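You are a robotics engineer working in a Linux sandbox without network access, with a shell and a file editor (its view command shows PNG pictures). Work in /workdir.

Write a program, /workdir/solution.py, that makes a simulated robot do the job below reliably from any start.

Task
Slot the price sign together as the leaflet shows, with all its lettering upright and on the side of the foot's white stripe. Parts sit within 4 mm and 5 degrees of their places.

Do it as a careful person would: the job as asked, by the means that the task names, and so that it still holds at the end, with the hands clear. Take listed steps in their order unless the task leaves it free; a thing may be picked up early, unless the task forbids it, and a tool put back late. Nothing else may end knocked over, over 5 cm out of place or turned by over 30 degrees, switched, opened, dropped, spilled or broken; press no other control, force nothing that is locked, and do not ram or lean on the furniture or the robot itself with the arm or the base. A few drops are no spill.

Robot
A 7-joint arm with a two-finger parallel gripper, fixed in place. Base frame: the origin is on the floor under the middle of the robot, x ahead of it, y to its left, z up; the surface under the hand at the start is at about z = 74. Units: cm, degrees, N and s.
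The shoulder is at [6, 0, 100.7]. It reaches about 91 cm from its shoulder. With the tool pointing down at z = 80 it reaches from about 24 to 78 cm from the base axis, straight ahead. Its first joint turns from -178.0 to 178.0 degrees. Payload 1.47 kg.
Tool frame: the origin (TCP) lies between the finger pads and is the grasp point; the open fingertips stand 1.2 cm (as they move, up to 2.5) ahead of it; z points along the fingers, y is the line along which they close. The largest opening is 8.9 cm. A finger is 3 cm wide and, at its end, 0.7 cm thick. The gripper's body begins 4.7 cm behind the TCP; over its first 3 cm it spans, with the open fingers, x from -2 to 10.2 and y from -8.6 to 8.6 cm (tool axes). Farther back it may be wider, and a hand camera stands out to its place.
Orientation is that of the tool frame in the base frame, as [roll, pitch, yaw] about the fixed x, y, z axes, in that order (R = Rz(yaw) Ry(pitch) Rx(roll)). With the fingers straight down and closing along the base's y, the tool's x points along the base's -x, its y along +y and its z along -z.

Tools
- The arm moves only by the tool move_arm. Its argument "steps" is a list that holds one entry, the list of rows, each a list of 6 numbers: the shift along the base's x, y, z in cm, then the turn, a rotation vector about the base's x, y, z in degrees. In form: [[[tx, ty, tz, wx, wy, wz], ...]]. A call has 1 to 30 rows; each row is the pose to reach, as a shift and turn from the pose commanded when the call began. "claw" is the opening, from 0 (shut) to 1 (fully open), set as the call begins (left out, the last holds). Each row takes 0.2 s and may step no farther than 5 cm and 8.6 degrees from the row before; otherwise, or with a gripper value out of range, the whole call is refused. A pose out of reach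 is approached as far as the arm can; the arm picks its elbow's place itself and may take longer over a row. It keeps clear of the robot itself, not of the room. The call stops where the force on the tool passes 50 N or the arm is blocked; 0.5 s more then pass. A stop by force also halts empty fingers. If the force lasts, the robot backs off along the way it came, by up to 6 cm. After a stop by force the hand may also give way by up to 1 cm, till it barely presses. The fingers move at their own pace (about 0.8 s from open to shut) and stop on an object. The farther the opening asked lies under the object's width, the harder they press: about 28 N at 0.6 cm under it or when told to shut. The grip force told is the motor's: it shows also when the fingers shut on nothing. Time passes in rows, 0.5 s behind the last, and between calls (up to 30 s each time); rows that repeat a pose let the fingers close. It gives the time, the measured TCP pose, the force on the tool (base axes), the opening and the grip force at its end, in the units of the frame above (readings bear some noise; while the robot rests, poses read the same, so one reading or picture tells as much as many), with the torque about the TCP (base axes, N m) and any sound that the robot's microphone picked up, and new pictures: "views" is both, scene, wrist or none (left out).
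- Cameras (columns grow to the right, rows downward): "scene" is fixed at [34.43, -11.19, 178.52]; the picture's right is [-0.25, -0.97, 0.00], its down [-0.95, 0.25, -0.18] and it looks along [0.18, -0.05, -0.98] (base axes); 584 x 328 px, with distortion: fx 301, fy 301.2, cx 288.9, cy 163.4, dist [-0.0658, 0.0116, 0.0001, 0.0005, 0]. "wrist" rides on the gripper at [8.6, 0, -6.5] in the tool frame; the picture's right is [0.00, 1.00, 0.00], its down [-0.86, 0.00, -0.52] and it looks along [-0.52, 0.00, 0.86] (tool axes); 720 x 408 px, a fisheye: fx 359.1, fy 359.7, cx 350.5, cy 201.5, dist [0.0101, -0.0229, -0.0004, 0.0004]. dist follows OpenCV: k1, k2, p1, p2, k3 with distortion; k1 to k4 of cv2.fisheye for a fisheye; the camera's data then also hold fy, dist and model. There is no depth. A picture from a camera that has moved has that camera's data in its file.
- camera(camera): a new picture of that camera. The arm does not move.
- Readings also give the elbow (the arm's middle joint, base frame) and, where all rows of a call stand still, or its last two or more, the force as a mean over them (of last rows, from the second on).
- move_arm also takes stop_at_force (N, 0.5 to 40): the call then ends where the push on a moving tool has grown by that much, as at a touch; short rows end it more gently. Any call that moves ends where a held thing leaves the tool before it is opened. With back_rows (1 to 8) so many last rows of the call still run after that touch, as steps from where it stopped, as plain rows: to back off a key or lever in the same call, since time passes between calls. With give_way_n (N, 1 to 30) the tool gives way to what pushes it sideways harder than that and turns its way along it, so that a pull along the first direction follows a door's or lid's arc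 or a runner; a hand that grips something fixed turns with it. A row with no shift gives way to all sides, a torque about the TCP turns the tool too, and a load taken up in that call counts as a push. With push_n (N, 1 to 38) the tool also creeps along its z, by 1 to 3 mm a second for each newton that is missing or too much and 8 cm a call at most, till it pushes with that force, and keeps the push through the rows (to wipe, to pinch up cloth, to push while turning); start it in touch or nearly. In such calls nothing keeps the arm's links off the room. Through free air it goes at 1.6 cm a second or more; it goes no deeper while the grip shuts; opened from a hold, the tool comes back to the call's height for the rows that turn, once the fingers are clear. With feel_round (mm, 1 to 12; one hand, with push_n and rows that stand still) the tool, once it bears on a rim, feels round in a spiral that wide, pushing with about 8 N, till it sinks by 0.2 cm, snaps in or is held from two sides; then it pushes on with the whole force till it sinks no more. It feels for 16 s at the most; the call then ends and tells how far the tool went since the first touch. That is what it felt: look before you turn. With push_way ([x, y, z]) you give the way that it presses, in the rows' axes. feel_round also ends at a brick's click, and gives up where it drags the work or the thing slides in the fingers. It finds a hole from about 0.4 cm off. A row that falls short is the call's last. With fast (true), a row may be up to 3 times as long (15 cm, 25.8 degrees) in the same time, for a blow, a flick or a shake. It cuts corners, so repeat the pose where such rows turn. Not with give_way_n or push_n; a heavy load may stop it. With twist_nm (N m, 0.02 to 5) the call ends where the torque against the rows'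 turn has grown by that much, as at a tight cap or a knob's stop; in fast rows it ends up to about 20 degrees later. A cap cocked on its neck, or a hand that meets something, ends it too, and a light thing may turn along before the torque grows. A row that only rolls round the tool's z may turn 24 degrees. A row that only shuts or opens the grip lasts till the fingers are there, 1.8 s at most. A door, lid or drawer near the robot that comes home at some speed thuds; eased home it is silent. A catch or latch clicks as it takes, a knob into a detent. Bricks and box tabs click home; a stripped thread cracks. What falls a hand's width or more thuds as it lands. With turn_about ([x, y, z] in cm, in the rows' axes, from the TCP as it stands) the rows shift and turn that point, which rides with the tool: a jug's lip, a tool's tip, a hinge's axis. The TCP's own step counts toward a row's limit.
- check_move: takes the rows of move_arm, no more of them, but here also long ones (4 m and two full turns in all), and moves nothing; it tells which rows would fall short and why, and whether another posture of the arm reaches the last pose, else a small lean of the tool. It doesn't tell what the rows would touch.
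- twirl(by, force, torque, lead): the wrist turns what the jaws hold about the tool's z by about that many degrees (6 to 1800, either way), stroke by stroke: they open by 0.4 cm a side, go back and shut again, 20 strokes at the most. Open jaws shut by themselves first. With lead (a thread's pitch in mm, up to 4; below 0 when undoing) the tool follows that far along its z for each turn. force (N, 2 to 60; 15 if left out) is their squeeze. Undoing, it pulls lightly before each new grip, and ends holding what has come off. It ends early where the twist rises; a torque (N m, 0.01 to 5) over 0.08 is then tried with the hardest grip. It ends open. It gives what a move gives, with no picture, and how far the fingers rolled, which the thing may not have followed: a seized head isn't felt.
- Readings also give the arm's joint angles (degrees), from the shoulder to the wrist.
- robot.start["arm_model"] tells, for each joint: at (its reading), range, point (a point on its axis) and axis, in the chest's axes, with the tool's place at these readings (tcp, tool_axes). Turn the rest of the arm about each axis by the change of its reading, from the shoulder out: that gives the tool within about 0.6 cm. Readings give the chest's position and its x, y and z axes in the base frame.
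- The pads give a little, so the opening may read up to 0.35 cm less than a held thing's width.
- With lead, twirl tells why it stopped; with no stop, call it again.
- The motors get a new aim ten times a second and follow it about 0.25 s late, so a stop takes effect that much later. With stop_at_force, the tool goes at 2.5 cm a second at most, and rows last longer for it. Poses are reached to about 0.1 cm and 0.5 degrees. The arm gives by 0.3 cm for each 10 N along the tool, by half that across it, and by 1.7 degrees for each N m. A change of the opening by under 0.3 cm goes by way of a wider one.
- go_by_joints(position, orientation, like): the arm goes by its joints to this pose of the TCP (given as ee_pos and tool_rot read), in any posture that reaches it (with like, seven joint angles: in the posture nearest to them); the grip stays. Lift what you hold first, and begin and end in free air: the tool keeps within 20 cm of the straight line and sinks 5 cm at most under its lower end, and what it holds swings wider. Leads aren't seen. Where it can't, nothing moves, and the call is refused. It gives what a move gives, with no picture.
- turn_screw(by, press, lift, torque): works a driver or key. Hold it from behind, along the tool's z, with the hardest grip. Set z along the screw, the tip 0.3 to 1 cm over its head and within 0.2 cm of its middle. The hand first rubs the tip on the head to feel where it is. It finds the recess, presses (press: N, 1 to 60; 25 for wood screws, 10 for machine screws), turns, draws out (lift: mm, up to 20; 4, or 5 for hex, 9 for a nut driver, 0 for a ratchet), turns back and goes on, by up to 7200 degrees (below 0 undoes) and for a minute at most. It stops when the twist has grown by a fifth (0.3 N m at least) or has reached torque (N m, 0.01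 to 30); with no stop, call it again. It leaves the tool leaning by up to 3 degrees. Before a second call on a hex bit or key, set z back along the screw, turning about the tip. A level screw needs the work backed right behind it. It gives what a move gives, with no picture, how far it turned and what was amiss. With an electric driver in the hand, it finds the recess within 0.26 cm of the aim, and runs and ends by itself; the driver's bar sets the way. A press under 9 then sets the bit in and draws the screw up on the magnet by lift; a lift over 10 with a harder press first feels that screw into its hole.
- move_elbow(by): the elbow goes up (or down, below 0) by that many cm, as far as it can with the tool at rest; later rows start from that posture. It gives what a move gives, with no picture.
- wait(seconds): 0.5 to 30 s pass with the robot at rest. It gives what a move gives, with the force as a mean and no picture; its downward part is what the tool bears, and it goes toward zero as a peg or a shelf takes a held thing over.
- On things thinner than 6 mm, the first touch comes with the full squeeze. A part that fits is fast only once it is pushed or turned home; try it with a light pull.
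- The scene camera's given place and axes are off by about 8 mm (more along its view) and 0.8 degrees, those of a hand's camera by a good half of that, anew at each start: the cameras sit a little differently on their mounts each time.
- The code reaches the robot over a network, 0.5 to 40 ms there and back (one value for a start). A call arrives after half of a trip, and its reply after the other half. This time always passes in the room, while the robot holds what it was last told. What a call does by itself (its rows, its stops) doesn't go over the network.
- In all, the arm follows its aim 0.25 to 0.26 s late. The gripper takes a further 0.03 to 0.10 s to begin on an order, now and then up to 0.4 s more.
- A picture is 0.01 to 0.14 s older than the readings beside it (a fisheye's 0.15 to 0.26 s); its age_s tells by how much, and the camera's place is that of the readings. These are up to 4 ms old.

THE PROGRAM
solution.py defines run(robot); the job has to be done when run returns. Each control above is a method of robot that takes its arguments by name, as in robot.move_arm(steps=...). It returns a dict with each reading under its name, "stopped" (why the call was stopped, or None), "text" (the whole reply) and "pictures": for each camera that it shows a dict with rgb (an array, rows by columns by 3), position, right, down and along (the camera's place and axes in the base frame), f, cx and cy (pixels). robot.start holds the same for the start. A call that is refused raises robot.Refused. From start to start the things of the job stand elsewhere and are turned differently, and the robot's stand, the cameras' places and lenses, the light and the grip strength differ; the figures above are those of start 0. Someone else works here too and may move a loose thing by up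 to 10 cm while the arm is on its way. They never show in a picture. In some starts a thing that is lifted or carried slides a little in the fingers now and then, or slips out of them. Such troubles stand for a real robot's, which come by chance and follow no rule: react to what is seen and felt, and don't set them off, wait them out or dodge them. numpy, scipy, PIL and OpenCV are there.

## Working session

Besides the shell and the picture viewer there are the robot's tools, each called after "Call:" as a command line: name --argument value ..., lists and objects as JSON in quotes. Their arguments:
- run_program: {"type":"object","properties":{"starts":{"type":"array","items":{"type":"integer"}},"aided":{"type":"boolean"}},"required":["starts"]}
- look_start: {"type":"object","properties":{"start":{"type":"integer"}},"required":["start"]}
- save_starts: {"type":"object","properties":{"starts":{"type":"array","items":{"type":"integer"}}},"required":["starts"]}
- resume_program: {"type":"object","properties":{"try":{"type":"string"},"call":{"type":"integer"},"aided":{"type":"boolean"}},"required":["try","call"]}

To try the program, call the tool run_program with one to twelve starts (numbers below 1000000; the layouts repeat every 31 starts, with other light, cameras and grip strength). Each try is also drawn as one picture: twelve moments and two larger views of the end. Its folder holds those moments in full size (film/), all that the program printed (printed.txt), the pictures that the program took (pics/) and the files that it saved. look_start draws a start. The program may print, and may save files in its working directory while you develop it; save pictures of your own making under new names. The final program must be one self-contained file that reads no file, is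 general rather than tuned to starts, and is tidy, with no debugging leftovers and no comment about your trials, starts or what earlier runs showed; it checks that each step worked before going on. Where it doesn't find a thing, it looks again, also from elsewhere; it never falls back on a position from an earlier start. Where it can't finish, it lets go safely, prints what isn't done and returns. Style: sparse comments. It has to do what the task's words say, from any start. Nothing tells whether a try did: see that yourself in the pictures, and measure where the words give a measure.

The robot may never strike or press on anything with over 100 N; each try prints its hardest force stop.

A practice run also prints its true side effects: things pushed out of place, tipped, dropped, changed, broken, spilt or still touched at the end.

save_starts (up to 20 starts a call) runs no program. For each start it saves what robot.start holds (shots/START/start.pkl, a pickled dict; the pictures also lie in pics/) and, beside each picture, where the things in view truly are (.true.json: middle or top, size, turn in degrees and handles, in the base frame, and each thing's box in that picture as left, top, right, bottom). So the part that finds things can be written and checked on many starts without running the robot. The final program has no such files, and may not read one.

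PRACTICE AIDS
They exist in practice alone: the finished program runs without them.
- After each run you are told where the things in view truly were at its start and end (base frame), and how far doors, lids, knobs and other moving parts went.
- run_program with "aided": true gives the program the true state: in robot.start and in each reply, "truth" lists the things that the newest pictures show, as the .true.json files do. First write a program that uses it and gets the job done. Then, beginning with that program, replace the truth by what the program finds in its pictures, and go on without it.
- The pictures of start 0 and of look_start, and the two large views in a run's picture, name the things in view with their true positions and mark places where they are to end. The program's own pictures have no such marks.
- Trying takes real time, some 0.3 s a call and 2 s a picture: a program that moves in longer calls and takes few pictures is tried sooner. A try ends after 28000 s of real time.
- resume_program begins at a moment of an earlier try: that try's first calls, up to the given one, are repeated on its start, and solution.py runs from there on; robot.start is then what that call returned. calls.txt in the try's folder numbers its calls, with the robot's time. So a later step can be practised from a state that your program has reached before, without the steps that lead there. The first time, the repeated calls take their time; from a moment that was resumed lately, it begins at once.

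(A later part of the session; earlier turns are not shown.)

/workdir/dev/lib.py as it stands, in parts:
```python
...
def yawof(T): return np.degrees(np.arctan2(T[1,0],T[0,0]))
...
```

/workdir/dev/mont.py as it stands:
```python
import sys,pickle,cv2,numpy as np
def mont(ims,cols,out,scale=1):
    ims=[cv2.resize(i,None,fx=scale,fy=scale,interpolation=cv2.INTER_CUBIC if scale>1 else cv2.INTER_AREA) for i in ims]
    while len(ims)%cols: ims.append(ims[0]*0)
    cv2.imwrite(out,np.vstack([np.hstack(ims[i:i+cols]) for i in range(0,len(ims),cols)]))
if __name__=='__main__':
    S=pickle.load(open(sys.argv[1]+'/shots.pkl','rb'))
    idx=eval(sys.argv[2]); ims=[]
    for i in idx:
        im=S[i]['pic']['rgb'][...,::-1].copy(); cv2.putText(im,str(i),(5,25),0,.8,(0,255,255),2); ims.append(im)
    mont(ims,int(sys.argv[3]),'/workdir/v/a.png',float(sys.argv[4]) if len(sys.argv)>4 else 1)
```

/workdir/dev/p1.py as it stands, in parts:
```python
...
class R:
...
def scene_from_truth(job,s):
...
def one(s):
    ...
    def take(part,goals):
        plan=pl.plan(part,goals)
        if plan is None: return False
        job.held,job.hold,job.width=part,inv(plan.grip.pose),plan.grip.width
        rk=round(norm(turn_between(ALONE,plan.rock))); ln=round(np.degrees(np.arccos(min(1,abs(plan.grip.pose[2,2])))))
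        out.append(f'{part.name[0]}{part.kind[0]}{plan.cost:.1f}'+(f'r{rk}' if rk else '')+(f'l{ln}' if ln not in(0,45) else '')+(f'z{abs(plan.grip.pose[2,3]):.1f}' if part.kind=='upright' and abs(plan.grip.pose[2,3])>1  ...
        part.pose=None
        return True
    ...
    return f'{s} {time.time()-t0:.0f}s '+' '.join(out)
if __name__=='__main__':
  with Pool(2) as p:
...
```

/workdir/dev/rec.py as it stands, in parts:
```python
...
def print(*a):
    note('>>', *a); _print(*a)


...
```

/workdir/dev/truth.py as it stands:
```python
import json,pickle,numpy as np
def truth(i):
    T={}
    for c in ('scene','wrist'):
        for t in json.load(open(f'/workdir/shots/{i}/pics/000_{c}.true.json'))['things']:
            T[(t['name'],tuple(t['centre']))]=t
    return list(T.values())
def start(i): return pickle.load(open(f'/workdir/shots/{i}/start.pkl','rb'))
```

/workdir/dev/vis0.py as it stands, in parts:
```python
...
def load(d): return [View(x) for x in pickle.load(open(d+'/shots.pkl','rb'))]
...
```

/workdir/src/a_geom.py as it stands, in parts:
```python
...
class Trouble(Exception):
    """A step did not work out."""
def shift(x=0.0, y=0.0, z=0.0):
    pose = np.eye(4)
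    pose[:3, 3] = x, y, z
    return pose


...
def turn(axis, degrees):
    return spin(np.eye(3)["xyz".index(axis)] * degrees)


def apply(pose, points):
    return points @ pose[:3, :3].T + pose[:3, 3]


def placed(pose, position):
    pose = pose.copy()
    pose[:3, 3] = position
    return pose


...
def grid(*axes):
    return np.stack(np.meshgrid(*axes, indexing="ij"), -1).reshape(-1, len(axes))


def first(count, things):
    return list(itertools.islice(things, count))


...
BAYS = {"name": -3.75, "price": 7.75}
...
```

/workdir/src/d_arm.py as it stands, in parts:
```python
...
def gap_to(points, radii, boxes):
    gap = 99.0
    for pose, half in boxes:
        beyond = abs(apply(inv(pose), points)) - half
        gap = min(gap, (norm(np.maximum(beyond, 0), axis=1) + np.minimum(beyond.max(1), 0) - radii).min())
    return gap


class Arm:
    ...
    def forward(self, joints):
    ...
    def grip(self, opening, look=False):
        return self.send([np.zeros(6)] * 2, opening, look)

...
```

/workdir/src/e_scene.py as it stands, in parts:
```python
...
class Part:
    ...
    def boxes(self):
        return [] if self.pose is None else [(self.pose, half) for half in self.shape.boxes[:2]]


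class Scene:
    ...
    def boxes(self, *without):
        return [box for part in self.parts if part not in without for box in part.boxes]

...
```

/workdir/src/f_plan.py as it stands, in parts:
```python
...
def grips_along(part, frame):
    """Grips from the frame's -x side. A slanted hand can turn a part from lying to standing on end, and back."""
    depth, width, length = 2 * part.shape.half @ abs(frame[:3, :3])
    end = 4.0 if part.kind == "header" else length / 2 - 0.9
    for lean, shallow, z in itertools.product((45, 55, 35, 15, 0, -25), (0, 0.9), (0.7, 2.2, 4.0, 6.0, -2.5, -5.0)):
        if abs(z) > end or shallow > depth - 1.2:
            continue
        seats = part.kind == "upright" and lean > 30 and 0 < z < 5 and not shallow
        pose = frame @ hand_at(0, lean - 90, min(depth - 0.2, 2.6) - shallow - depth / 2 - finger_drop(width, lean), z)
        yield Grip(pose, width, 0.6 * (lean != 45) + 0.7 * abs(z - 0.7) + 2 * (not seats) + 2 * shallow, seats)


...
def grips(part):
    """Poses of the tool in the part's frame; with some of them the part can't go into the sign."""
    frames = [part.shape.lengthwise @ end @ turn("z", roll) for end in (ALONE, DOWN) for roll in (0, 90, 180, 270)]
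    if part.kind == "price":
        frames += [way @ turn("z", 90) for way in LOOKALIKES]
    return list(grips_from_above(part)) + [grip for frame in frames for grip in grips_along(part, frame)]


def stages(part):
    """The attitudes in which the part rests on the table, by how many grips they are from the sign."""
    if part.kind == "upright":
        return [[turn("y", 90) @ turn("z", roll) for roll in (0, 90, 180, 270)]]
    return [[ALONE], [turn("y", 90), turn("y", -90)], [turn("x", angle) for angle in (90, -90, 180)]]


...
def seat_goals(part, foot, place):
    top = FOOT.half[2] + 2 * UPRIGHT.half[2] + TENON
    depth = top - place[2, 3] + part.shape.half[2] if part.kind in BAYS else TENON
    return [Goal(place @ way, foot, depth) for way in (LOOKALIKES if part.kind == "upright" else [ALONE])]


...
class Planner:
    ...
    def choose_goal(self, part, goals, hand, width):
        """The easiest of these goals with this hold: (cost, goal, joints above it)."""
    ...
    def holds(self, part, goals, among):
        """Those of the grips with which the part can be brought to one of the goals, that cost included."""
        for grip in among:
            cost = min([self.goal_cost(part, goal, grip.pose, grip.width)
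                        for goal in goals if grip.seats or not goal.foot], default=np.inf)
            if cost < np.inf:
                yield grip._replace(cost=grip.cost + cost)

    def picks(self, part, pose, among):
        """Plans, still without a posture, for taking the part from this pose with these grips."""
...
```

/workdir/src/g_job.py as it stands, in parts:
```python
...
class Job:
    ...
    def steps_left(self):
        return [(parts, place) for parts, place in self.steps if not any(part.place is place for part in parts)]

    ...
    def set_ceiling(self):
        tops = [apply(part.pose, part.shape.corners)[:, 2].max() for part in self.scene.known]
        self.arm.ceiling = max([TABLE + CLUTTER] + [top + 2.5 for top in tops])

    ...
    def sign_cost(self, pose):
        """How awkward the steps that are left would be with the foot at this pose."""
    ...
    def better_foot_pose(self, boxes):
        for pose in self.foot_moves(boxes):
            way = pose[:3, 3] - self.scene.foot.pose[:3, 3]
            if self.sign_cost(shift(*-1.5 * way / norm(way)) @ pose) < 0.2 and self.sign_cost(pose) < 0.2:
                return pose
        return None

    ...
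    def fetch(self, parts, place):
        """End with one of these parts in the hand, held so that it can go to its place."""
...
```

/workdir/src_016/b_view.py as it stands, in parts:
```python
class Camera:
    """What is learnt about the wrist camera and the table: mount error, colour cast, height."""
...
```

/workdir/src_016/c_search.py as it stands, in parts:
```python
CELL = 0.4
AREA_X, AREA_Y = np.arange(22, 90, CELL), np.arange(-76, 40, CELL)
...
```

```bash
cd /workdir/dev; cat > p4.py <<'E'
from p1 import *
import lib
def setup(seed):
    rng=np.random.default_rng(seed); s=int(rng.integers(31)); r=R(); r.start=start(s); job=Job(r); scene_from_truth(job,s); sc=job.scene
    if job.sign_cost(sc.foot.pose)>=.6:
        tg=job.better_foot_pose(sc.boxes(sc.foot))
        if tg is not None: sc.foot.pose=tg
    k=int(rng.choice([0,0,1,2,3,3,4,5,6,7,8,9]))
    for parts,place in job.steps[:k]:
        p=[p for p in parts if p.place is None][0]; p.place=place
    sc.put(sc.foot,sc.foot.pose)
    parts,place=job.steps[k]; part=[p for p in parts if p.place is None][0]
    if part.pose is None: return None
    home=part.pose; boxes=sc.boxes(part)
    for _ in range(500):
        t=0 if rng.random()<.55 else rng.random()
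        xy=home[:2,3]*(1-t)+t*(sc.foot.pose@place)[:2,3]+rng.normal(size=2)*3.5
        yaw=yawof(home)+rng.normal()*12 if rng.random()<.5 and part.kind!='upright' else rng.uniform(0,360)
        att=stages(part)[0][rng.integers(4)] if part.kind=='upright' else turn('x',rng.choice([90,-90] if part.kind in BAYS else [0,90,-90,180]))
        if not sc.free[int((xy[0]-AREA_X[0])/CELL),max(0,int((xy[1]-AREA_Y[0])/CELL))]: continue
        pose=shift(*xy,74+abs(att[2,:3])@part.shape.half)@turn('z',yaw)@att
        for p in [None,sc.foot,*sc.rests.values()]:
            if p is not None:
                if p.pose is None or gap_to(placed(pose,[*xy,74.5])[None,:3,3],0,p.boxes)>0: continue
                pose=shift(z=2*p.shape.half[2])@pose
            pts=apply(pose,part.shape.half*grid(*[np.linspace(-1,1,max(3,int(3*h))) for h in part.shape.half]))
            if gap_to(np.vstack([pts,apply(pose,part.shape.corners)]),0,boxes)>-0.03:
                part.pose=pose; part.last_pose=home; job.set_ceiling()
                return s,k,job,parts,place,part,(p.name if p else 'table')
def mc(seed):
    S=setup(seed)
    if S is None: return f'{seed} skip'
    s,k,job,parts,place,part,on=S; sc=job.scene; pl=job.planner; out=[]; t0=time.time(); p0=part.pose
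    def take(part,goals):
        plan=pl.plan(part,goals)
        if plan is None: return False
        job.held,job.hold,job.width=part,inv(plan.grip.pose),plan.grip.width
        out.append(f'{plan.cost:.1f}'); part.pose=None
        return True
    def put(goals):
        c,g,j=pl.choose_goal(job.held,goals,inv(job.hold),job.width)
        if g is None: raise Trouble('nogoal')
        job.held.pose=g.pose; job.held=None
        out.append('>sign' if g.foot else '>'+'xyz'[abs(g.pose[2,:3]).argmax()])
    def shove(part):
        push=pl.shove(part)
        if push is None: raise Trouble('no shove')
        part.pose=shift(*push[1])@part.pose; out.append(f'shove{norm(push[1]):.0f}')
    job.take,job.put,job.shove=take,put,shove
    try:
        while part.place is None:
            parts,place=job.steps_left[0]
            goals=job.fetch(parts,place); p=job.held; put(goals); p.place=place; sc.put(sc.foot,sc.foot.pose)
    except Trouble as e: out.append('TROUBLE '+str(e))
    return f'{seed} L{s} k{k} {part.name} on {on} {p0[:2,3].round(0)} {"xyz"[abs(p0[2,:3]).argmax()]} {time.time()-t0:.0f}s '+' '.join(out)
if __name__=='__main__':
    seeds=range(*map(int,sys.argv[1].split(':'))) if ':' in sys.argv[1] else list(map(int,sys.argv[1].split(',')))
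    with Pool(int(sys.argv[2])) as p:
        for r in p.imap(mc,seeds): print(r,flush=True)
E
export OMP_NUM_THREADS=1; nohup python3 p4.py 0:200 1 > ../v/mc1.txt 2>&1 &
sleep 45; cat ../v/mc1.txt
```

```text
0 L26 k5 red name slat on name slat rest [40.  6.] y 0s TROUBLE no shove
1 L14 k4 blue price slat on price slat rest [76. 17.] y 0s TROUBLE no shove
2 L25 k2 upright on table [ 59. -48.] y 1s 0.4 >sign
3 L25 k0 upright on table [ 61. -58.] x 24s 0.5 >sign 0.7 >sign shove3 shove3 TROUBLE no shove
4 L22 k9 header on table [ 77. -22.] y 1s TROUBLE no shove
5 L20 k7 yellow name slat on name slat rest [58. -0.] y 0s TROUBLE no shove
6 L13 k4 blue price slat on price slat rest [70. 10.] y 0s TROUBLE no shove
7 L29 k5 red name slat on foot [ 57. -27.] y 0s TROUBLE no shove
8 L22 k2 upright on table [ 50. -41.] y 1s 0.6 >sign
9 L13 k8 yellow price slat on name slat rest [58.  8.] y 0s TROUBLE no shove
```

Call:
run_program --starts '[1,2,19,22,24,26,28,14]' --aided true

```text
start 1: the program ran to its end; ended at 485 s after 230 calls; force stops 0; side effects: none; picture: runs/020_start1/film.png
truly, at the start (base frame, cm): sign foot middle [61.7, -22.1, 75.4], turned -77.0 degrees; grooved upright middle [66.4, -43.3, 75.1], turned -95.0 degrees; grooved upright middle [56.2, -48.9, 75.1], turned -87.0 degrees; grooved upright middle [57.8, -59.9, 75.1], turned -77.0 degrees; blue name slat middle [60.1, 3.9, 76.9], turned -81.0 degrees; red name slat middle [49.3, 2.2, 76.9], turned -81.0 degrees; yellow name slat middle [54.7, 3.0, 76.9], turned -81.0 degrees; blue price slat middle [72.3, -0.7, 76.9], turned -91.0 degrees; red price slat middle [77.8, -0.8, 76.9], turned -91.0 degrees; yellow price slat middle [66.8, -0.7, 76.9], turned -91.0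 degrees; header rail middle [45.1, -27.2, 76.2], turned -105.0 degrees; name slat rest middle [54.7, 3.0, 74.8], turned -81.0 degrees; price slat rest middle [72.3, -0.7, 74.8], turned -91.0 degrees; red line plug middle [50.0, 18.4, 74.8], turned -18.0 degrees; blue line plug middle [55.4, 18.4, 74.8], turned -18.0 degrees; yellow line plug middle [60.8, 18.4, 74.8], turned -18.0 degrees
truly, at the end (base frame, cm): sign foot middle [61.7, -22.1, 75.4], turned -77.0 degrees; grooved upright middle [64.3, -33.3, 83.8], turned 103.0 degrees; grooved upright middle [62.6, -26.0, 83.8], turned 103.0 degrees; grooved upright middle [59.1, -10.8, 83.8], turned 103.0 degrees; blue name slat middle [60.8, -18.4, 79.1], turned -77.0 degrees; red name slat middle [60.8, -18.4, 83.7], turned -77.0 degrees; yellow name slat middle [60.8, -18.4, 88.3], turned -77.0 degrees; blue price slat middle [63.4, -29.6, 79.1], turned -77.0 degrees; red price slat middle [63.4, -29.6, 83.7], turned -77.0 degrees; yellow price slat middle [63.4, -29.6, 88.3], turned -77.0 degrees; header rail middle [61.7, -22.0, 93.0], turned -77.0 degrees; name slat rest middle [54.4, 3.0, 74.8], turned -81.0 degrees; price sign leaflet middle [90.5, -38.3, 87.3], turned -85.0 degrees; price slat rest middle [72.6, -0.8, 74.8], turned -91.0 degrees
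calls 231 real 822 cpu 86 troubles 0

start 2: the program ran to its end; ended at 510 s after 222 calls; force stops 0; side effects: none; picture: runs/020_start2/film.png
truly, at the start (base frame, cm): sign foot middle [70.8, -19.1, 75.4], turned 89.0 degrees; grooved upright middle [62.1, -41.4, 75.1], turned -90.0 degrees; grooved upright middle [56.3, -46.5, 75.1], turned -95.0 degrees; grooved upright middle [58.0, -56.2, 75.1], turned -83.0 degrees; blue name slat middle [60.1, 6.1, 76.9], turned -70.0 degrees; red name slat middle [49.8, 2.4, 76.9], turned -70.0 degrees; yellow name slat middle [54.9, 4.3, 76.9], turned -70.0 degrees; blue price slat middle [74.2, 2.6, 76.9], turned -102.0 degrees; red price slat middle [79.6, 1.5, 76.9], turned -102.0 degrees; yellow price slat middle [68.9, 3.8, 76.9], turned -102.0 degrees; header rail middle [54.6, -23.1, 76.2], turned 106.0 degrees; name slat rest middle [54.9, 4.3, 74.8], turned -70.0 degrees; price slat rest middle [74.2, 2.6, 74.8], turned -102.0 degrees; red line plug middle [50.0, 23.4, 74.8], turned -18.0 degrees
truly, at the end (base frame, cm): sign foot middle [67.6, -18.0, 75.4], turned 89.0 degrees; grooved upright middle [67.3, -29.5, 83.8], turned 89.0 degrees; grooved upright middle [67.8, -6.5, 83.8], turned 89.0 degrees; grooved upright middle [67.7, -14.0, 83.8], turned 89.0 degrees; blue name slat middle [67.5, -21.8, 79.1], turned 89.0 degrees; red name slat middle [67.5, -21.8, 83.7], turned 89.0 degrees; yellow name slat middle [67.4, -21.8, 88.3], turned 89.0 degrees; blue price slat middle [67.7, -10.2, 79.1], turned 89.0 degrees; red price slat middle [67.7, -10.2, 83.7], turned 89.0 degrees; yellow price slat middle [67.7, -10.3, 88.3], turned 89.0 degrees; header rail middle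 [67.6, -18.0, 93.1], turned 89.0 degrees; name slat rest middle [55.0, 4.3, 74.8], turned -70.0 degrees; price slat rest middle [74.3, 2.6, 74.8], turned -102.0 degrees; price sign leaflet middle [92.1, -32.7, 87.3], turned -90.0 degrees; plastic cup middle [91.5, -6.0, 80.4], turned 90.0 degrees
calls 223 real 815 cpu 93 troubles 0

start 19: the program ran to its end; ended at 387 s after 160 calls; force stops 0; side effects: none; picture: runs/020_start19/film.png
truly, at the start (base frame, cm): sign foot middle [72.1, -7.9, 75.4], turned 76.0 degrees; grooved upright middle [52.9, -27.0, 75.1], turned -74.0 degrees; grooved upright middle [55.3, -35.9, 75.1], turned -98.0 degrees; grooved upright middle [62.4, -43.5, 75.1], turned -103.0 degrees; blue name slat middle [55.9, 18.9, 76.9], turned -53.0 degrees; red name slat middle [47.0, 12.3, 76.9], turned -53.0 degrees; yellow name slat middle [51.5, 15.6, 76.9], turned -53.0 degrees; blue price slat middle [74.3, 14.7, 76.9], turned -82.0 degrees; red price slat middle [79.7, 15.5, 76.9], turned -82.0 degrees; yellow price slat middle [68.8, 13.9, 76.9], turned -82.0 degrees; header rail middle [43.5, -12.1, 76.2], turned -3.0 degrees; name slat rest middle [51.5, 15.6, 74.8], turned -53.0 degrees; red line plug middle [55.0, 33.4, 74.8], turned -18.0 degrees; blue line plug middle [60.4, 33.4, 74.8], turned -18.0 degrees; yellow line plug middle [65.8, 33.4, 74.8], turned -18.0 degrees; white line plug middle [71.2, 33.4, 74.8], turned -18.0 degrees
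truly, at the end (base frame, cm): sign foot middle [68.9, -7.7, 75.4], turned 76.0 degrees; grooved upright middle [69.8, -3.8, 83.8], turned 76.0 degrees; grooved upright middle [71.5, 3.4, 83.8], turned 76.0 degrees; grooved upright middle [74.6, -43.2, 75.2], turned -124.0 degrees; blue name slat middle [55.9, 18.9, 76.9], turned -53.0 degrees; red name slat middle [47.0, 12.3, 76.9], turned -53.0 degrees; yellow name slat middle [51.5, 15.6, 76.9], turned -53.0 degrees; blue price slat middle [74.3, 14.7, 76.9], turned -82.0 degrees; red price slat middle [79.7, 15.5, 76.9], turned -82.0 degrees; yellow price slat middle [68.8, 13.9, 76.9], turned -82.0 degrees; header rail middle [43.5, -12.1, 76.2], turned -3.0 degrees; name slat rest middle [51.5, 15.6, 74.8], turned -53.0 degrees; price slat rest middle [74.3, 14.7, 74.8], turned -82.0 degrees; red line plug middle [55.0, 33.4, 74.8], turned -18.0 degrees; blue line plug middle [60.4, 33.4, 74.8], turned -18.0 degrees
Not done: the upright is out of reach. Missing from the sign: upright, blue name slat, blue price slat, red name slat, red price slat, yellow name slat, yellow price slat, header.
calls 161 real 670 cpu 123 troubles 8

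start 22: the program ran to its end; ended at 458 s after 195 calls; force stops 0; side effects: none; picture: runs/020_start22/film.png
truly, at the start (base frame, cm): sign foot middle [54.4, -20.1, 75.4], turned 14.0 degrees; grooved upright middle [54.4, -38.0, 75.1], turned -66.0 degrees; grooved upright middle [56.0, -46.8, 75.1], turned -89.0 degrees; grooved upright middle [58.9, -55.4, 75.1], turned -105.0 degrees; blue name slat middle [52.2, 0.2, 76.9], turned -97.0 degrees; red name slat middle [41.3, 1.5, 76.9], turned -97.0 degrees; yellow name slat middle [46.7, 0.9, 76.9], turned -97.0 degrees; blue price slat middle [74.9, 4.0, 76.9], turned -80.0 degrees; red price slat middle [80.3, 5.0, 76.9], turned -80.0 degrees; yellow price slat middle [69.5, 3.0, 76.9], turned -80.0 degrees; header rail middle [75.4, -16.8, 76.2], turned -80.0 degrees; name slat rest middle [46.7, 0.9, 74.8], turned -97.0 degrees; red line plug middle [50.0, 23.4, 74.8], turned -18.0 degrees; blue line plug middle [55.4, 23.4, 74.8], turned -18.0 degrees; yellow line plug middle [60.8, 23.4, 74.8], turned -18.0 degrees; price slat rest middle [74.9, 4.0, 74.8], turned -80.0 degrees
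truly, at the end (base frame, cm): sign foot middle [54.4, -20.1, 75.4], turned 14.0 degrees; grooved upright middle [58.3, -19.1, 83.8], turned 14.0 degrees; grooved upright middle [65.5, -17.3, 83.8], turned 15.0 degrees; grooved upright middle [43.2, -22.8, 83.8], turned -166.0 degrees; blue name slat middle [50.8, -20.9, 79.1], turned 14.0 degrees; red name slat middle [43.5, 1.2, 76.0], turned -97.0 degrees; yellow name slat middle [46.6, 0.9, 76.9], turned -97.0 degrees; blue price slat middle [61.9, -18.2, 79.1], turned 14.0 degrees; red price slat middle [80.3, 5.0, 76.9], turned -80.0 degrees; yellow price slat middle [69.5, 3.0, 76.9], turned -80.0 degrees; header rail middle [75.4, -16.8, 76.2], turned -80.0 degrees; name slat rest middle [46.6, 0.9, 74.8], turned -97.0 degrees; red line plug middle [50.0, 23.4, 74.8], turned -18.0 degrees; blue line plug middle [55.4, 23.4, 74.8], turned -18.0 degrees; yellow line plug middle [60.8, 23.4, 74.8], turned -18.0 degrees; price slat rest middle [74.9, 4.0, 74.8], turned -80.0 degrees
Not done: the red name slat is out of reach. Missing from the sign: red name slat, red price slat, yellow name slat, yellow price slat, header.
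calls 196 real 780 cpu 106 troubles 8

start 24: the program ran to its end; ended at 519 s after 251 calls; force stops 0; side effects: none; picture: runs/020_start24/film.png
truly, at the start (base frame, cm): sign foot middle [68.2, -18.1, 75.4], turned -87.0 degrees; grooved upright middle [52.9, -29.4, 75.1], turned -120.0 degrees; grooved upright middle [52.9, -42.1, 75.1], turned -89.0 degrees; grooved upright middle [57.2, -50.3, 75.1], turned -72.0 degrees; blue name slat middle [51.6, 7.2, 76.9], turned -97.0 degrees; red name slat middle [40.7, 8.5, 76.9], turned -97.0 degrees; yellow name slat middle [46.1, 7.9, 76.9], turned -97.0 degrees; blue price slat middle [75.1, 5.0, 76.9], turned -78.0 degrees; red price slat middle [80.5, 6.1, 76.9], turned -78.0 degrees; yellow price slat middle [69.7, 3.8, 76.9], turned -78.0 degrees; header rail middle [41.1, -13.0, 76.2], turned 154.0 degrees
truly, at the end (base frame, cm): sign foot middle [64.8, -17.1, 75.4], turned -87.0 degrees; grooved upright middle [65.0, -21.1, 83.8], turned 93.0 degrees; grooved upright middle [65.4, -28.6, 83.8], turned 92.0 degrees; grooved upright middle [64.3, -5.6, 83.8], turned 93.0 degrees; blue name slat middle [64.6, -13.4, 79.1], turned -87.0 degrees; red name slat middle [64.6, -13.4, 83.7], turned -87.0 degrees; yellow name slat middle [64.7, -13.4, 88.3], turned -87.0 degrees; blue price slat middle [65.2, -24.8, 79.1], turned -87.0 degrees; red price slat middle [65.2, -24.9, 83.7], turned -87.0 degrees; yellow price slat middle [65.2, -24.8, 88.3], turned -87.0 degrees; header rail middle [64.8, -17.1, 93.1], turned -87.0 degrees; price sign leaflet middle [86.4, -33.2, 87.3], turned -93.0 degrees; name slat rest middle [46.2, 7.9, 74.8], turned -97.0 degrees; price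 slat rest middle [75.0, 5.0, 74.8], turned -78.0 degrees
calls 252 real 854 cpu 97 troubles 0

start 26: the program ran to its end; ended at 473 s after 210 calls; force stops 0; side effects: none; picture: runs/020_start26/film.png
truly, at the start (base frame, cm): sign foot middle [66.7, -20.3, 75.4], turned -101.0 degrees; grooved upright middle [57.9, -40.4, 75.1], turned -96.0 degrees; grooved upright middle [63.8, -46.1, 75.1], turned -93.0 degrees; grooved upright middle [54.8, -54.3, 75.1], turned -94.0 degrees; blue name slat middle [51.7, -0.9, 76.9], turned -102.0 degrees; red name slat middle [40.9, 1.4, 76.9], turned -102.0 degrees; yellow name slat middle [46.3, 0.3, 76.9], turned -102.0 degrees; blue price slat middle [68.9, 9.7, 76.9], turned -96.0 degrees; red price slat middle [74.4, 9.2, 76.9], turned -96.0 degrees; yellow price slat middle [63.4, 10.2, 76.9], turned -96.0 degrees; header rail middle [43.8, -24.0, 76.2], turned -145.0 degrees
truly, at the end (base frame, cm): sign foot middle [66.7, -20.3, 75.4], turned -101.0 degrees; grooved upright middle [66.0, -24.3, 83.8], turned 79.0 degrees; grooved upright middle [64.5, -31.6, 83.8], turned 79.0 degrees; grooved upright middle [68.9, -9.0, 83.8], turned 79.0 degrees; blue name slat middle [67.4, -16.7, 79.1], turned -101.0 degrees; red name slat middle [67.5, -16.6, 83.7], turned -101.0 degrees; yellow name slat middle [67.5, -16.7, 88.3], turned -101.0 degrees; blue price slat middle [65.3, -27.9, 79.1], turned -101.0 degrees; red price slat middle [65.3, -27.9, 83.7], turned -102.0 degrees; yellow price slat middle [65.3, -28.0, 88.3], turned -101.0 degrees; header rail middle [66.8, -20.4, 93.0], turned -101.0 degrees; name slat rest middle [46.6, 0.2, 74.8], turned -102.0 degrees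; price slat rest middle [69.3, 9.7, 74.8], turned -95.0 degrees; price sign leaflet middle [87.7, -33.3, 87.3], turned -92.0 degrees; plastic cup middle [91.5, -6.0, 80.4], turned 90.0 degrees
calls 211 real 792 cpu 99 troubles 0

start 28: the program ran to its end; ended at 521 s after 225 calls; force stops 0; side effects: none; picture: runs/020_start28/film.png
truly, at the start (base frame, cm): sign foot middle [62.1, -8.2, 75.4], turned 94.0 degrees; grooved upright middle [58.8, -27.9, 75.1], turned -86.0 degrees; grooved upright middle [57.7, -36.9, 75.1], turned -86.0 degrees; grooved upright middle [51.5, -43.1, 75.1], turned -93.0 degrees; blue name slat middle [53.6, 15.8, 76.9], turned -85.0 degrees; red name slat middle [42.7, 14.9, 76.9], turned -85.0 degrees; yellow name slat middle [48.2, 15.3, 76.9], turned -85.0 degrees; blue price slat middle [73.2, 14.6, 76.9], turned -116.0 degrees; red price slat middle [78.1, 12.2, 76.9], turned -116.0 degrees; yellow price slat middle [68.2, 17.0, 76.9], turned -116.0 degrees; header rail middle [41.7, -23.2, 76.2], turned -83.0 degrees; red line plug middle [50.0, 33.4, 74.8], turned -18.0 degrees; blue line plug middle [55.4, 33.4, 74.8], turned -18.0 degrees; name slat rest middle [48.2, 15.3, 74.8], turned -85.0 degrees; yellow line plug middle [60.8, 33.4, 74.8], turned -18.0 degrees; white line plug middle [66.2, 33.4, 74.8], turned -18.0 degrees
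truly, at the end (base frame, cm): sign foot middle [62.1, -8.2, 75.4], turned 94.0 degrees; grooved upright middle [61.9, -4.2, 83.8], turned 94.0 degrees; grooved upright middle [61.3, 3.3, 83.8], turned 94.0 degrees; grooved upright middle [63.0, -19.7, 83.8], turned 94.0 degrees; blue name slat middle [62.4, -12.0, 79.1], turned 94.0 degrees; red name slat middle [62.4, -12.0, 83.7], turned 94.0 degrees; yellow name slat middle [62.4, -12.0, 88.3], turned 94.0 degrees; blue price slat middle [61.6, -0.5, 79.1], turned 94.0 degrees; red price slat middle [61.6, -0.4, 83.7], turned 94.0 degrees; yellow price slat middle [61.6, -0.5, 88.3], turned 94.0 degrees; header rail middle [62.2, -8.1, 93.0], turned 94.0 degrees; name slat rest middle [48.2, 15.3, 74.8], turned -85.0 degrees; price sign leaflet middle [86.4, -25.3, 87.3], turned -104.0 degrees; price slat rest middle [73.2, 14.6, 74.8], turned -116.0 degrees
calls 226 real 852 cpu 108 troubles 0

start 14: the program ran to its end; ended at 467 s after 224 calls; force stops 0; side effects: none; picture: runs/020_start14/film.png
truly, at the start (base frame, cm): sign foot middle [54.3, -0.1, 75.4], turned 2.0 degrees; grooved upright middle [63.7, -29.6, 75.1], turned -84.0 degrees; grooved upright middle [58.8, -35.5, 75.1], turned -96.0 degrees; grooved upright middle [66.1, -46.2, 75.1], turned -105.0 degrees; blue name slat middle [61.6, 16.3, 76.9], turned -100.0 degrees; red name slat middle [50.7, 18.2, 76.9], turned -100.0 degrees; yellow name slat middle [56.1, 17.3, 76.9], turned -100.0 degrees; blue price slat middle [74.8, 17.1, 76.9], turned -71.0 degrees; red price slat middle [80.0, 18.9, 76.9], turned -71.0 degrees; yellow price slat middle [69.6, 15.3, 76.9], turned -71.0 degrees; header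 rail middle [56.7, -14.7, 76.2], turned -174.0 degrees; red line plug middle [50.0, 33.4, 74.8], turned -18.0 degrees; name slat rest middle [56.1, 17.3, 74.8], turned -100.0 degrees; blue line plug middle [55.4, 33.4, 74.8], turned -18.0 degrees; yellow line plug middle [60.8, 33.4, 74.8], turned -18.0 degrees; white line plug middle [66.2, 33.4, 74.8], turned -18.0 degrees
truly, at the end (base frame, cm): sign foot middle [54.3, -0.1, 75.4], turned 2.0 degrees; grooved upright middle [58.3, 0.0, 83.8], turned -178.0 degrees; grooved upright middle [65.8, 0.3, 83.8], turned 2.0 degrees; grooved upright middle [42.8, -0.6, 83.8], turned -178.0 degrees; blue name slat middle [50.5, -0.3, 79.1], turned 2.0 degrees; red name slat middle [50.6, -0.3, 83.7], turned 2.0 degrees; yellow name slat middle [50.5, -0.2, 88.3], turned 2.0 degrees; blue price slat middle [62.1, 0.1, 79.1], turned 2.0 degrees; red price slat middle [62.1, 0.1, 83.7], turned 2.0 degrees; yellow price slat middle [62.1, 0.2, 88.3], turned 2.0 degrees; header rail middle [54.2, -0.1, 93.0], turned 2.0 degrees; price sign leaflet middle [87.1, -28.2, 87.3], turned -88.0 degrees; name slat rest middle [56.1, 17.3, 74.8], turned -100.0 degrees; plastic cup middle [91.5, 4.0, 80.4], turned 90.0 degrees; price slat rest middle [74.7, 17.1, 74.8], turned -70.0 degrees; plastic cup middle [91.3, 11.7, 80.4], turned 130.0 degrees
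calls 225 real 781 cpu 83 troubles 0
```

```bash
cd /workdir/dev; pkill -f p4.py; grep -c . ../v/mc1.txt; grep -c TROUBLE ../v/mc1.txt; grep -h 'lower.*True\|MEND\|press\|WEDGED' ../runs/020_start{1,2,24,26,28,14}/trace.txt | awk '{ if ($0 ~ /lower/) { gsub(/[][]/," "); if ($4>0.3) print } else print }' | cut -c1-100 | head -40; grep -v '^   #' ../runs/020_start19/trace.txt | sed -n '/Trouble/,$p' | cut -c1-150 | head -12; grep -B8 -m1 'left the tool' ../runs/020_start19/trace.txt | cut -c1-190; grep -B5 -m3 'left the tool' ../runs/020_start22/trace.txt | cut -c1-190
```

```text
71
54
lower  -0.01  0.04  0.47    1.3 -0.9  0.7  True
lower  -0.03  0.05  0.47   0.4 0.3 1.2  True
lower  0.01 0.03 0.46    0.  -0.4  0.7  True
lower  -0.01 -0.06  1.56   -1.  -0.9 -0.7  True
lower  0.04 0.05 2.15   -0.4 -0.1 -1.1  True
lower  -0.01 -0.06  0.52    0.7 -1.3 -0.1  True
lower  -0.06 -0.08  0.51    0.1 -0.7  0.5  True
lower  -0.05 -0.1   0.5    0.8 0.  0.7  True
lower  -0.    0.01  1.63    0.3 -0.4 -0.4  True
lower   0.05 -0.09  1.51    1.1  0.  -1.   True
lower   0.02 -0.24  1.45   1.2 0.7 0.4  True
lower   0.11 -0.25  1.31   0.5 0.2 1.3  True
lower  -0.02 -0.03  1.54   -0.2 -0.3  0.1  True
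lower  0.01 0.01 1.62   -0.7 -0.3 -0.7  True
lower  -0.04  0.03  1.53   -0.1 -0.2 -0.6  True
lower  0.   0.05 1.45   -0.8  0.7  1.2  True
>> Trouble: the arm was stopped: the held thing left the tool; the commanded pose is now the measured one
trace of upright [ 74.8  -40.4   74.51]
any way upright [ 74.65 -43.13  75.13] [-0.04  1.   -0.  ] 0.72 lying 0.73 6
survey [('foot', (array([68.88, -7.74, 75.52]), 76)), ('blue nam', (array([55.89, 18.85, 76.91]), 126)), ('blue pri', (array([74.25, 14.71, 76.91]), 9
mount [ 0.32  0.29 -0.61] [-0.32  0.39  0.32] 74.00887103112746
>> Trouble: the upright is out of reach
survey [('foot', (array([68.84, -7.74, 75.52]), 76)), ('blue nam', (array([55.78, 18.71, 76.91]), 127)), ('blue pri', (array([74.2 , 14.7 , 76.91]), 9
mount [ 0.32  0.29 -0.61] [-0.32  0.39  0.32] 74.00887103112746
>> Trouble: the upright is out of reach
survey [('foot', (array([68.86, -7.73, 75.52]), 76)), ('blue nam', (array([55.81, 18.76, 76.91]), 127)), ('blue pri', (array([74.25, 14.7 , 76.91]), 9
mount [ 0.32  0.29 -0.61] [-0.32  0.39  0.32] 74.00887103112746
>> Trouble: the upright is out of reach
   #87 199.4 move [61.29, -43.56, 76.98] [-180.0, -45.0, -12.5] [-30, 47, -11, 92, 97, 23, -110] F [0.06, 0.15, 0.01] w 2.41 PIC  
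held upright [0.04 0.07 0.12] 93 1.00 1.00
   #88 200.4 move [61.43, -43.38, 78.51] [-180.0, -44.9, -12.6] [-29, 45, -11, 93, 94, 23, -107] F [1.1, 0.1, -0.5] w 2.41   
   #89 202.3 move [61.56, -43.34, 98.86] [-180.0, -44.9, -12.5] [-19, 26, -25, 96, 63, 32, -73] F [0.1, -0.1, -0.3] w 2.41   
   #90 205.1 go_b [67.33, -35.14, 118.57] [111.6, 20.7, 54.7] [19, 17, -57, 101, -38, 0, -57] F [0.1, 0.4, -0.7] w 2.41   
   # go_by_joints REFUSED it found no way there; nothing moved
   # go_by_joints REFUSED it found no way there; nothing moved
   #93 206.4 go_b [68.84, -27.84, 119.1] [111.2, 38.4, 70.8] [29, 16, -67, 102, -64, -9, -52] F [0.2, 0.5, 0.8] w 0.0   ['heard: thud, thud, thud']
   #94 207.1 go_b [68.83, -27.85, 119.11] [111.2, 38.2, 70.8] [29, 16, -67, 102, -64, -9, -52] F [0.7, 0.5, 0.1] w 0.0  the held thing left the tool; the commanded pose is now the  
   #126 295.3 move [41.22, 1.55, 83.89] [179.7, 0.0, -96.7] [0, -9, 3, 150, 0, 39, 98] F [-0.3, 0.5, -0.6] w 3.17   
   #127 297.4 move [41.21, 1.55, 79.92] [179.7, 0.0, -96.7] [0, -3, 3, 152, 0, 30, 98] F [0.8, -0.3, -0.3] w 3.17   
   #128 298.8 move [41.24, 1.56, 79.94] [-179.9, 0.3, -96.7] [0, -3, 3, 152, 0, 30, 98] F [0.09, 0.17, -0.11] w 0.8 PIC  
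held red name slat [ 0.04  0.13 -0.07] 149 1.00 0.96
   #129 299.8 move [41.28, 1.58, 81.38] [179.8, 0.0, -96.7] [0, -5, 3, 152, 0, 33, 98] F [0.4, -1.0, -0.7] w 0.8   
   #130 301.7 move [41.45, 1.68, 99.08] [-179.5, 0.1, -96.7] [0, -23, 1, 136, 0, 67, 98] F [1.4, 0.5, 1.5] w 0.0  stopped in row 6: the held thing left the tool; the commande 
>> Trouble: the arm was stopped: stopped in row 6: the held thing left the tool; the commanded pose is now the measured one
```

```bash
cd /workdir/dev; cat > w1.py <<'E'
from lib import *
for run in sys.argv[1:]:
    L=pickle.load(open('../runs/'+run+'/log.pkl','rb')); out=[]; prev=None; cur=None; model=None
    class R: start=L[0][2]
    arm=Arm(R,Camera())
    for name,kw,r in L:
        if not(isinstance(r,dict) and 'ee_pos' in r): continue
        if name=='go_by_joints' and prev['finger_force']>15 and prev['gripper_width']>.5:
            a,b=np.array(prev['joint angles']),np.array(r['joint angles']); T=[arm.forward(j)[0] for j in np.linspace(a,b,12)]
            if cur is None: cur=[0,0,0,0,-1]; out.append(cur)
            cur[0]+=1; cur[1]+=r['clock']-prev['clock']; cur[2]+=abs(a-b).max(); cur[3]=max(cur[3],max(t[2,3] for t in T)); cur[4]=max(cur[4],max(t[2,2] for t in T))
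        else: cur=None
        prev=r
    print(run,' '.join(f'{n}x{t:.0f}s/{d:.0f}/z{z:.0f}'+('!' if u>-.3 else '') for n,t,d,z,u in out))
E
python3 w1.py $(cd ../runs; ls -d 020_* 016_start{8,15,16,17,18,20,21,23}); cat ../v/mc1.txt | cut -c1-110 | head -72
```

```text
016_start15 2x4s/140/z106 3x6s/204/z107 3x5s/137/z106 1x4s/154/z102 1x5s/166/z102 1x4s/149/z102 1x4s/170/z102 1x4s/149/z101 1x5s/165/z102 1x1s/32/z100
016_start16 3x6s/177/z113 1x4s/121/z108 1x6s/208/z111 1x4s/157/z102 1x4s/181/z101 1x4s/152/z103 1x4s/166/z101 1x4s/155/z102 1x4s/168/z101 1x3s/137/z100
016_start17 1x5s/211/z106 2x5s/190/z107 3x4s/89/z107 1x2s/23/z101 1x2s/39/z102 1x2s/31/z102 1x2s/39/z102 1x2s/24/z102 1x2s/38/z102 1x4s/170/z101
016_start18 3x4s/78/z106 2x5s/200/z106 1x6s/190/z109 1x2s/49/z101 1x1s/31/z101 1x2s/55/z102 1x1s/32/z102 1x3s/53/z102 1x1s/29/z101 1x3s/118/z101
016_start20 4x6s/157/z106 1x5s/182/z105 1x6s/210/z110 1x1s/21/z102 1x1s/35/z102 1x2s/33/z102 1x2s/39/z102 1x2s/16/z102 1x2s/35/z102 1x3s/121/z101
016_start21 2x6s/194/z114 1x6s/218/z106 5x8s/155/z110 1x2s/29/z102 1x2s/27/z102 1x2s/40/z103 1x1s/28/z101 1x1s/31/z102 1x2s/38/z101 1x4s/154/z100
016_start23 3x5s/109/z106 1x4s/141/z106 3x5s/81/z107 1x2s/67/z102 1x2s/51/z102 1x2s/67/z103 1x2s/51/z102 1x2s/65/z102 1x2s/47/z102 1x3s/100/z102
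016_start8 3x5s/142/z106 1x5s/179/z105 1x5s/213/z106 1x2s/41/z101 1x2s/44/z101 1x2s/56/z102 3x6s/148/z104 1x2s/89/z104 1x2s/39/z102 1x2s/43/z101 1x2s/33/z101
020_start1 1x5s/180/z105 2x5s/167/z106 1x6s/187/z108 1x2s/32/z101 1x2s/44/z102 1x1s/31/z102 1x2s/43/z102 1x2s/32/z101 1x2s/44/z102 1x2s/21/z100
020_start14 3x4s/104/z106 4x9s/175/z116! 2x4s/115/z106 1x3s/106/z102 1x2s/78/z102 1x3s/113/z101 1x2s/78/z102 1x3s/105/z101 1x3s/75/z102 2x4s/136/z102
020_start19 6x9s/197/z119 6x9s/234/z115 2x4s/128/z119!
020_start2 2x7s/234/z117 4x8s/211/z118 1x5s/200/z107 1x4s/167/z101 1x4s/150/z102 1x4s/180/z102 1x4s/155/z102 1x4s/184/z102 1x4s/153/z102 1x1s/27/z100
020_start22 3x4s/93/z106 3x4s/96/z107 2x4s/98/z106 1x3s/129/z101 1x4s/104/z102
020_start24 1x1s/33/z102 1x1s/13/z103 4x6s/139/z107 1x5s/196/z105 2x6s/214/z112 1x2s/40/z102 1x2s/42/z102 1x2s/40/z103 1x1s/30/z102 1x1s/34/z102 1x1s/28/z101 1x3s/116/z101
020_start26 1x5s/155/z106 2x6s/204/z107 5x8s/160/z109 1x2s/29/z102 1x2s/36/z102 1x2s/44/z103 1x2s/34/z102 1x2s/34/z102 1x2s/48/z102 1x2s/33/z101
020_start28 4x7s/181/z122! 6x8s/189/z109 1x5s/207/z106 1x4s/147/z101 1x4s/135/z103 1x4s/143/z102 1x5s/154/z102 1x4s/146/z101 1x3s/131/z103 1x4s/154/z100
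0 L26 k5 red name slat on name slat rest [40.  6.] y 0s TROUBLE no shove
1 L14 k4 blue price slat on price slat rest [76. 17.] y 0s TROUBLE no shove
2 L25 k2 upright on table [ 59. -48.] y 1s 0.4 >sign
3 L25 k0 upright on table [ 61. -58.] x 24s 0.5 >sign 0.7 >sign shove3 shove3 TROUBLE no shove
4 L22 k9 header on table [ 77. -22.] y 1s TROUBLE no shove
5 L20 k7 yellow name slat on name slat rest [58. -0.] y 0s TROUBLE no shove
6 L13 k4 blue price slat on price slat rest [70. 10.] y 0s TROUBLE no shove
7 L29 k5 red name slat on foot [ 57. -27.] y 0s TROUBLE no shove
8 L22 k2 upright on table [ 50. -41.] y 1s 0.6 >sign
9 L13 k8 yellow price slat on name slat rest [58.  8.] y 0s TROUBLE no shove
10 L24 k9 header on table [ 38. -12.] y 183s shove3 shove3 shove3 shove3 shove3 shove3 shove3 TROUBLE the head
11 L4 k0 upright on table [ 62. -45.] x 17s 1.1 >sign 1.1 >sign 0.6 >sign
12 L18 k2 upright on foot [ 58. -10.] x 6s 2.2 >sign
13 L27 k8 yellow price slat on table [67. 16.] y 0s TROUBLE no shove
14 L4 k7 yellow name slat on name slat rest [47. 11.] y 1s TROUBLE no shove
15 L28 k6 red price slat on table [69.  9.] y 0s TROUBLE no shove
16 L16 k4 blue price slat on price slat rest [71.  5.] y 0s TROUBLE no shove
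17 L22 k8 yellow price slat on table [67. -3.] y 0s TROUBLE no shove
18 L27 k3 blue name slat on name slat rest [57. 28.] y 0s TROUBLE no shove
19 L18 k3 blue name slat on name slat rest [52.  2.] y 0s TROUBLE no shove
20 L27 k2 upright on table [71. -6.] x 3s 3.6 >sign
21 L9 k7 yellow name slat on name slat rest [53.  4.] y 0s TROUBLE no shove
22 L23 k3 blue name slat on table [72. -7.] y 0s TROUBLE no shove
23 L1 k6 red price slat on table [ 72. -16.] y 0s TROUBLE no shove
24 L11 k2 upright on table [ 52. -19.] x 4s 1.1 >sign
25 L15 k0 upright on table [ 61. -46.] y 15s 1.1 >sign 1.3 >sign 1.0 >sign
26 L26 k3 blue name slat on table [55. -7.] y 0s TROUBLE no shove
27 L0 k6 red price slat on table [ 59. -12.] y 0s TROUBLE no shove
28 L20 k8 yellow price slat on price slat rest [77. -1.] y 0s TROUBLE no shove
29 L28 k0 upright on table [ 51. -44.] y 21s 1.3 >sign 1.3 >sign
30 L3 k1 upright on foot [ 63. -34.] x 46s shove3 shove3 shove3 shove3 shove3 shove3 shove3 TROUBLE the uprigh
31 L17 k8 yellow price slat on table [69. -8.] y 0s TROUBLE no shove
32 L27 k0 upright on table [ 62. -36.] y 9s 0.6 >sign 2.0 >sign 0.6 >sign
33 L27 k3 blue name slat on foot [60.  3.] y 0s TROUBLE no shove
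34 L1 k0 upright on table [ 55. -63.] y 13s 0.7 >sign 0.8 >sign 1.0 >sign
35 L3 k3 blue name slat on table [52.  3.] y 0s TROUBLE no shove
36 L11 k1 upright on table [ 61. -26.] y 4s 0.5 >sign 0.7 >sign
37 L4 k6 red price slat on price slat rest [77. 16.] y 0s TROUBLE no shove
38 L7 k3 blue name slat on table [59.  4.] y 0s TROUBLE no shove
39 L30 k4 blue price slat on table [66.  0.] y 0s TROUBLE no shove
40 L17 k6 red price slat on table [76. -1.] y 0s TROUBLE no shove
41 L20 k9 header on table [ 46. -27.] z 91s shove3 shove3 shove3 shove3 shove3 shove3 shove3 TROUBLE the heade
42 L2 k7 yellow name slat on name slat rest [58.  8.] y 0s TROUBLE no shove
43 L15 k5 red name slat on name slat rest [50. 17.] y 0s TROUBLE no shove
44 L20 k0 upright on table [ 52. -50.] x 9s 1.0 >sign 1.0 >sign 0.4 >sign
45 L28 k4 blue price slat on table [70.  8.] y 0s TROUBLE no shove
46 L15 k8 yellow price slat on table [71. 20.] y 0s TROUBLE no shove
47 L3 k6 red price slat on foot [ 59. -16.] y 0s TROUBLE no shove
48 L4 k3 blue name slat on table [58.  9.] y 0s TROUBLE no shove
49 L1 k3 blue name slat on name slat rest [59.  0.] y 0s TROUBLE no shove
50 L24 k7 yellow name slat on name slat rest [51.  2.] y 0s TROUBLE no shove
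51 L11 k9 header on table [44. 10.] y 86s shove3 shove3 shove3 shove3 shove3 shove3 shove3 TROUBLE the header 
52 L29 k5 red name slat on table [41. -3.] y 0s TROUBLE no shove
53 L23 k0 upright on table [ 57. -56.] y 13s 0.6 >sign 0.6 >sign 1.6 >sign
54 L9 k1 upright on table [ 59. -47.] x 7s 1.2 >sign 5.7 >sign
55 L29 k7 yellow name slat on name slat rest [59. -1.] y 0s TROUBLE no shove
56 L11 k6 red price slat on price slat rest [74. 23.] y 0s TROUBLE no shove
57 L2 k6 red price slat on table [79. -5.] y 0s TROUBLE no shove
58 L15 k2 upright on table [ 52. -28.] y 2s 1.6 >sign
59 L24 k5 red name slat on table [54. -6.] y 0s TROUBLE no shove
60 L5 k2 upright on table [ 63. -35.] x 2s 0.8 >sign
61 L13 k3 blue name slat on name slat rest [55.  8.] y 0s TROUBLE no shove
62 L13 k5 red name slat on table [ 52. -13.] y 0s TROUBLE no shove
63 L14 k4 blue price slat on price slat rest [72. 18.] y 0s TROUBLE no shove
64 L15 k9 header on table [45. -5.] y 99s shove3 shove3 shove3 shove3 shove3 shove3 shove3 TROUBLE the header 
65 L5 k0 upright on table [ 52. -46.] x 17s 1.5 >sign 2.2 >sign 0.9 >sign
66 L29 k9 header on table [ 38. -22.] z 63s shove3 shove3 shove3 shove3 shove3 shove3 shove3 TROUBLE the heade
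67 L24 k3 blue name slat on name slat rest [51.  4.] y 0s TROUBLE no shove
68 L15 k3 blue name slat on name slat rest [61. 22.] y 0s TROUBLE no shove
69 L1 k4 blue price slat on price slat rest [72. -2.] y 0s TROUBLE no shove
70 L20 k3 blue name slat on name slat rest [56.  4.] y 0s TROUBLE no shove
```

```bash
cd /workdir/dev; cat > h7.py <<'E'
from lib import *
for d in sys.argv[1:]:
    try: L=pickle.load(open('../runs/'+d+'/log.pkl','rb'))
    except Exception: continue
    t0=None; prev=None; k=0
    for n,(name,kw,r) in enumerate(L[:600]):
        if not(isinstance(r,dict) and 'ee_pos' in r): continue
        if r['finger_force']>15 and r['gripper_width']>.5 and t0 is None: t0=r['clock']; p0=r['ee_pos']; w=r['gripper_width']; k+=1
        if t0 is not None and r['gripper_width']<.3:
            print(d,'grip',k,'w',w,'dt %.1f..%.1f'%(prev['clock']-t0,r['clock']-t0),name[:4],np.array(p0).round(0),np.array(prev['ee_pos']).round(0),np.array(r['ee_pos']).round(0)); t0=None
        if r['finger_force']<5: t0=None
        prev=r
E
python3 h7.py $(cd ../runs; ls -d 01[0-6]_* 020_*) | cut -c1-130; sed -i 's/if abs(z) > end or shallow > depth - 1.2:/if abs(z) > end or shallow and depth < 2:/' ../src/f_plan.py
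cat > p5.py <<'E'
from p4 import *
s,k,job,parts,place,part,on=setup(int(sys.argv[1])); pl=job.planner; sc=job.scene
goals=seat_goals(part,sc.foot,place)
print(part.pose)
at_hand=[p.grip for p in pl.picks(part,part.pose,grips(part))]; print(len(grips(part)),len(at_hand))
for attitudes in stages(part):
    t=time.time()
    onward=sorted(pl.holds(part,goals[:12],grips(part)),key=lambda g:g.cost); print('onward',len(onward),[round(g.cost,1) for g in onward[:8]])
    onward=[g for g in onward if g.cost<onward[0].cost+1]
    goals=first(60,(spot for spot in pl.spots(part,part.pose,attitudes) if any(plan.cost<onward[0].cost+2 for plan in pl.picks(part,spot.pose,onward))))
    spots=first(24,(spot for spot in goals if any(pl.holds(part,[spot],at_hand))))
    print(len(goals),len(spots),time.time()-t, spots and pl.plan(part,spots) is not None)
E
python3 p5.py 51; python3 p5.py 41; python3 p5.py 30; python3 p5.py 62
```

```text
013_start17 grip 10 w 3.01 dt 496.3..497.9 go_b [ 38. -28.  78.] [ 56.  14. 108.] [ 60.  -3. 108.]
013_start8 grip 11 w 3.02 dt 24.7..27.6 go_b [ 47. -14.  78.] [ 54. -34. 108.] [ 55. -28. 101.]
014_start10 grip 2 w 2.43 dt 1.0..3.0 move [ 57. -51.  77.] [ 57. -51.  79.] [ 57. -51.  98.]
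014_start10 grip 4 w 2.42 dt 1.1..2.9 move [ 49. -57.  77.] [ 49. -57.  79.] [ 49. -57.  99.]
014_start11 grip 3 w 2.41 dt 1.0..3.0 move [ 63. -35.  77.] [ 63. -35.  78.] [ 63. -35.  99.]
014_start11 grip 11 w 2.99 dt 1.1..2.9 move [44.  5. 78.] [44.  5. 80.] [ 44.   5. 100.]
014_start13 grip 2 w 2.42 dt 1.1..3.5 move [ 49. -52.  77.] [ 49. -52.  78.] [ 49. -52.  99.]
014_start3 grip 1 w 2.41 dt 1.0..3.2 move [ 48. -41.  77.] [ 48. -41.  79.] [ 48. -41.  98.]
014_start9 grip 2 w 2.38 dt 1.1..3.0 move [ 51. -45.  77.] [ 51. -45.  78.] [ 51. -45.  99.]
014_start9 grip 4 w 2.4 dt 1.0..3.4 move [ 54. -54.  77.] [ 54. -54.  79.] [ 54. -54.  99.]
015_start3 grip 3 w 2.38 dt 52.0..54.0 go_b [ 53. -55.  77.] [ 56.  14. 108.] [ 59. -21. 107.]
015_start8 grip 2 w 2.37 dt 473.1..474.7 go_b [ 61. -37.  77.] [ 47. -44. 104.] [ 60. -18. 105.]
016_start17 grip 2 w 2.42 dt 1.0..3.2 move [ 57. -47.  77.] [ 57. -47.  78.] [ 57. -48.  98.]
016_start17 grip 6 w 0.82 dt 0.0..1.2 move [49. -1. 80.] [49. -1. 80.] [50. -1. 82.]
016_start18 grip 1 w 2.43 dt 1.1..3.0 move [ 52. -45.  77.] [ 53. -45.  78.] [ 53. -45.  99.]
016_start19 grip 3 w 2.4 dt 3.1..5.4 go_b [ 55. -36.  77.] [ 55. -36.  99.] [ 65. -26. 108.]
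016_start22 grip 1 w 2.41 dt 1.0..3.3 move [ 54. -38.  77.] [ 54. -38.  78.] [ 54. -38.  99.]
016_start22 grip 7 w 0.79 dt 1.0..3.0 move [41.  2. 80.] [41.  2. 82.] [ 41.   1. 100.]
016_start23 grip 1 w 2.38 dt 1.0..3.2 move [ 59. -37.  77.] [ 59. -37.  78.] [ 59. -37.  99.]
020_start19 grip 4 w 2.41 dt 5.7..7.0 go_b [ 61. -44.  77.] [ 67. -35. 119.] [ 69. -28. 119.]
020_start22 grip 6 w 0.8 dt 1.0..2.9 move [41.  2. 80.] [41.  2. 81.] [41.  2. 99.]
[[ 0.21 -0.    0.98 44.38]
 [ 0.98  0.   -0.21  9.68]
 [ 0.    1.    0.   75.5 ]
 [ 0.    0.    0.    1.  ]]
402 96
onward 5 [0.0, 0.0, 0.8, 0.8, 1.5]
60 0 3.5296101570129395 []
onward 114 [0.0, 0.0, 0.8, 0.8, 1.5, 1.5, 2.0, 2.0]
0 0 6.788322687149048 []
onward 0 []
0 0 1.3094301223754883 []
[[  0.91   0.42   0.    45.79]
 [  0.42  -0.91  -0.   -27.09]
 [  0.     0.    -1.    76.25]
 [  0.     0.     0.     1.  ]]
402 82
onward 6 [0.0, 0.0, 0.8, 0.8, 1.5, 1.5]
60 0 2.309685707092285 []
onward 114 [0.0, 0.0, 0.8, 0.8, 1.5, 1.5, 2.0, 2.0]
0 0 4.0682878494262695 []
onward 0 []
0 0 1.2953217029571533 []
[[  0.     0.35  -0.94  62.92]
 [ -0.     0.94   0.35 -34.4 ]
 [  1.     0.     0.    78.  ]
 [  0.     0.     0.     1.  ]]
576 88
onward 36 [0.0, 0.0, 0.0, 0.0, 0.6, 0.6, 0.6, 0.6]
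40 0 2.970123052597046 []
[[  0.07   0.    -1.    51.85]
 [ -1.     0.    -0.07 -13.02]
 [  0.     1.     0.    74.4 ]
 [  0.     0.     0.     1.  ]]
436 39
onward 4 [0.0, 0.0, 1.5, 1.5]
60 0 2.428664207458496 []
onward 148 [0.0, 0.0, 1.5, 1.5, 2.0, 2.0, 2.6, 2.6]
0 0 6.862306356430054 []
onward 0 []
0 0 2.268946886062622 []
```

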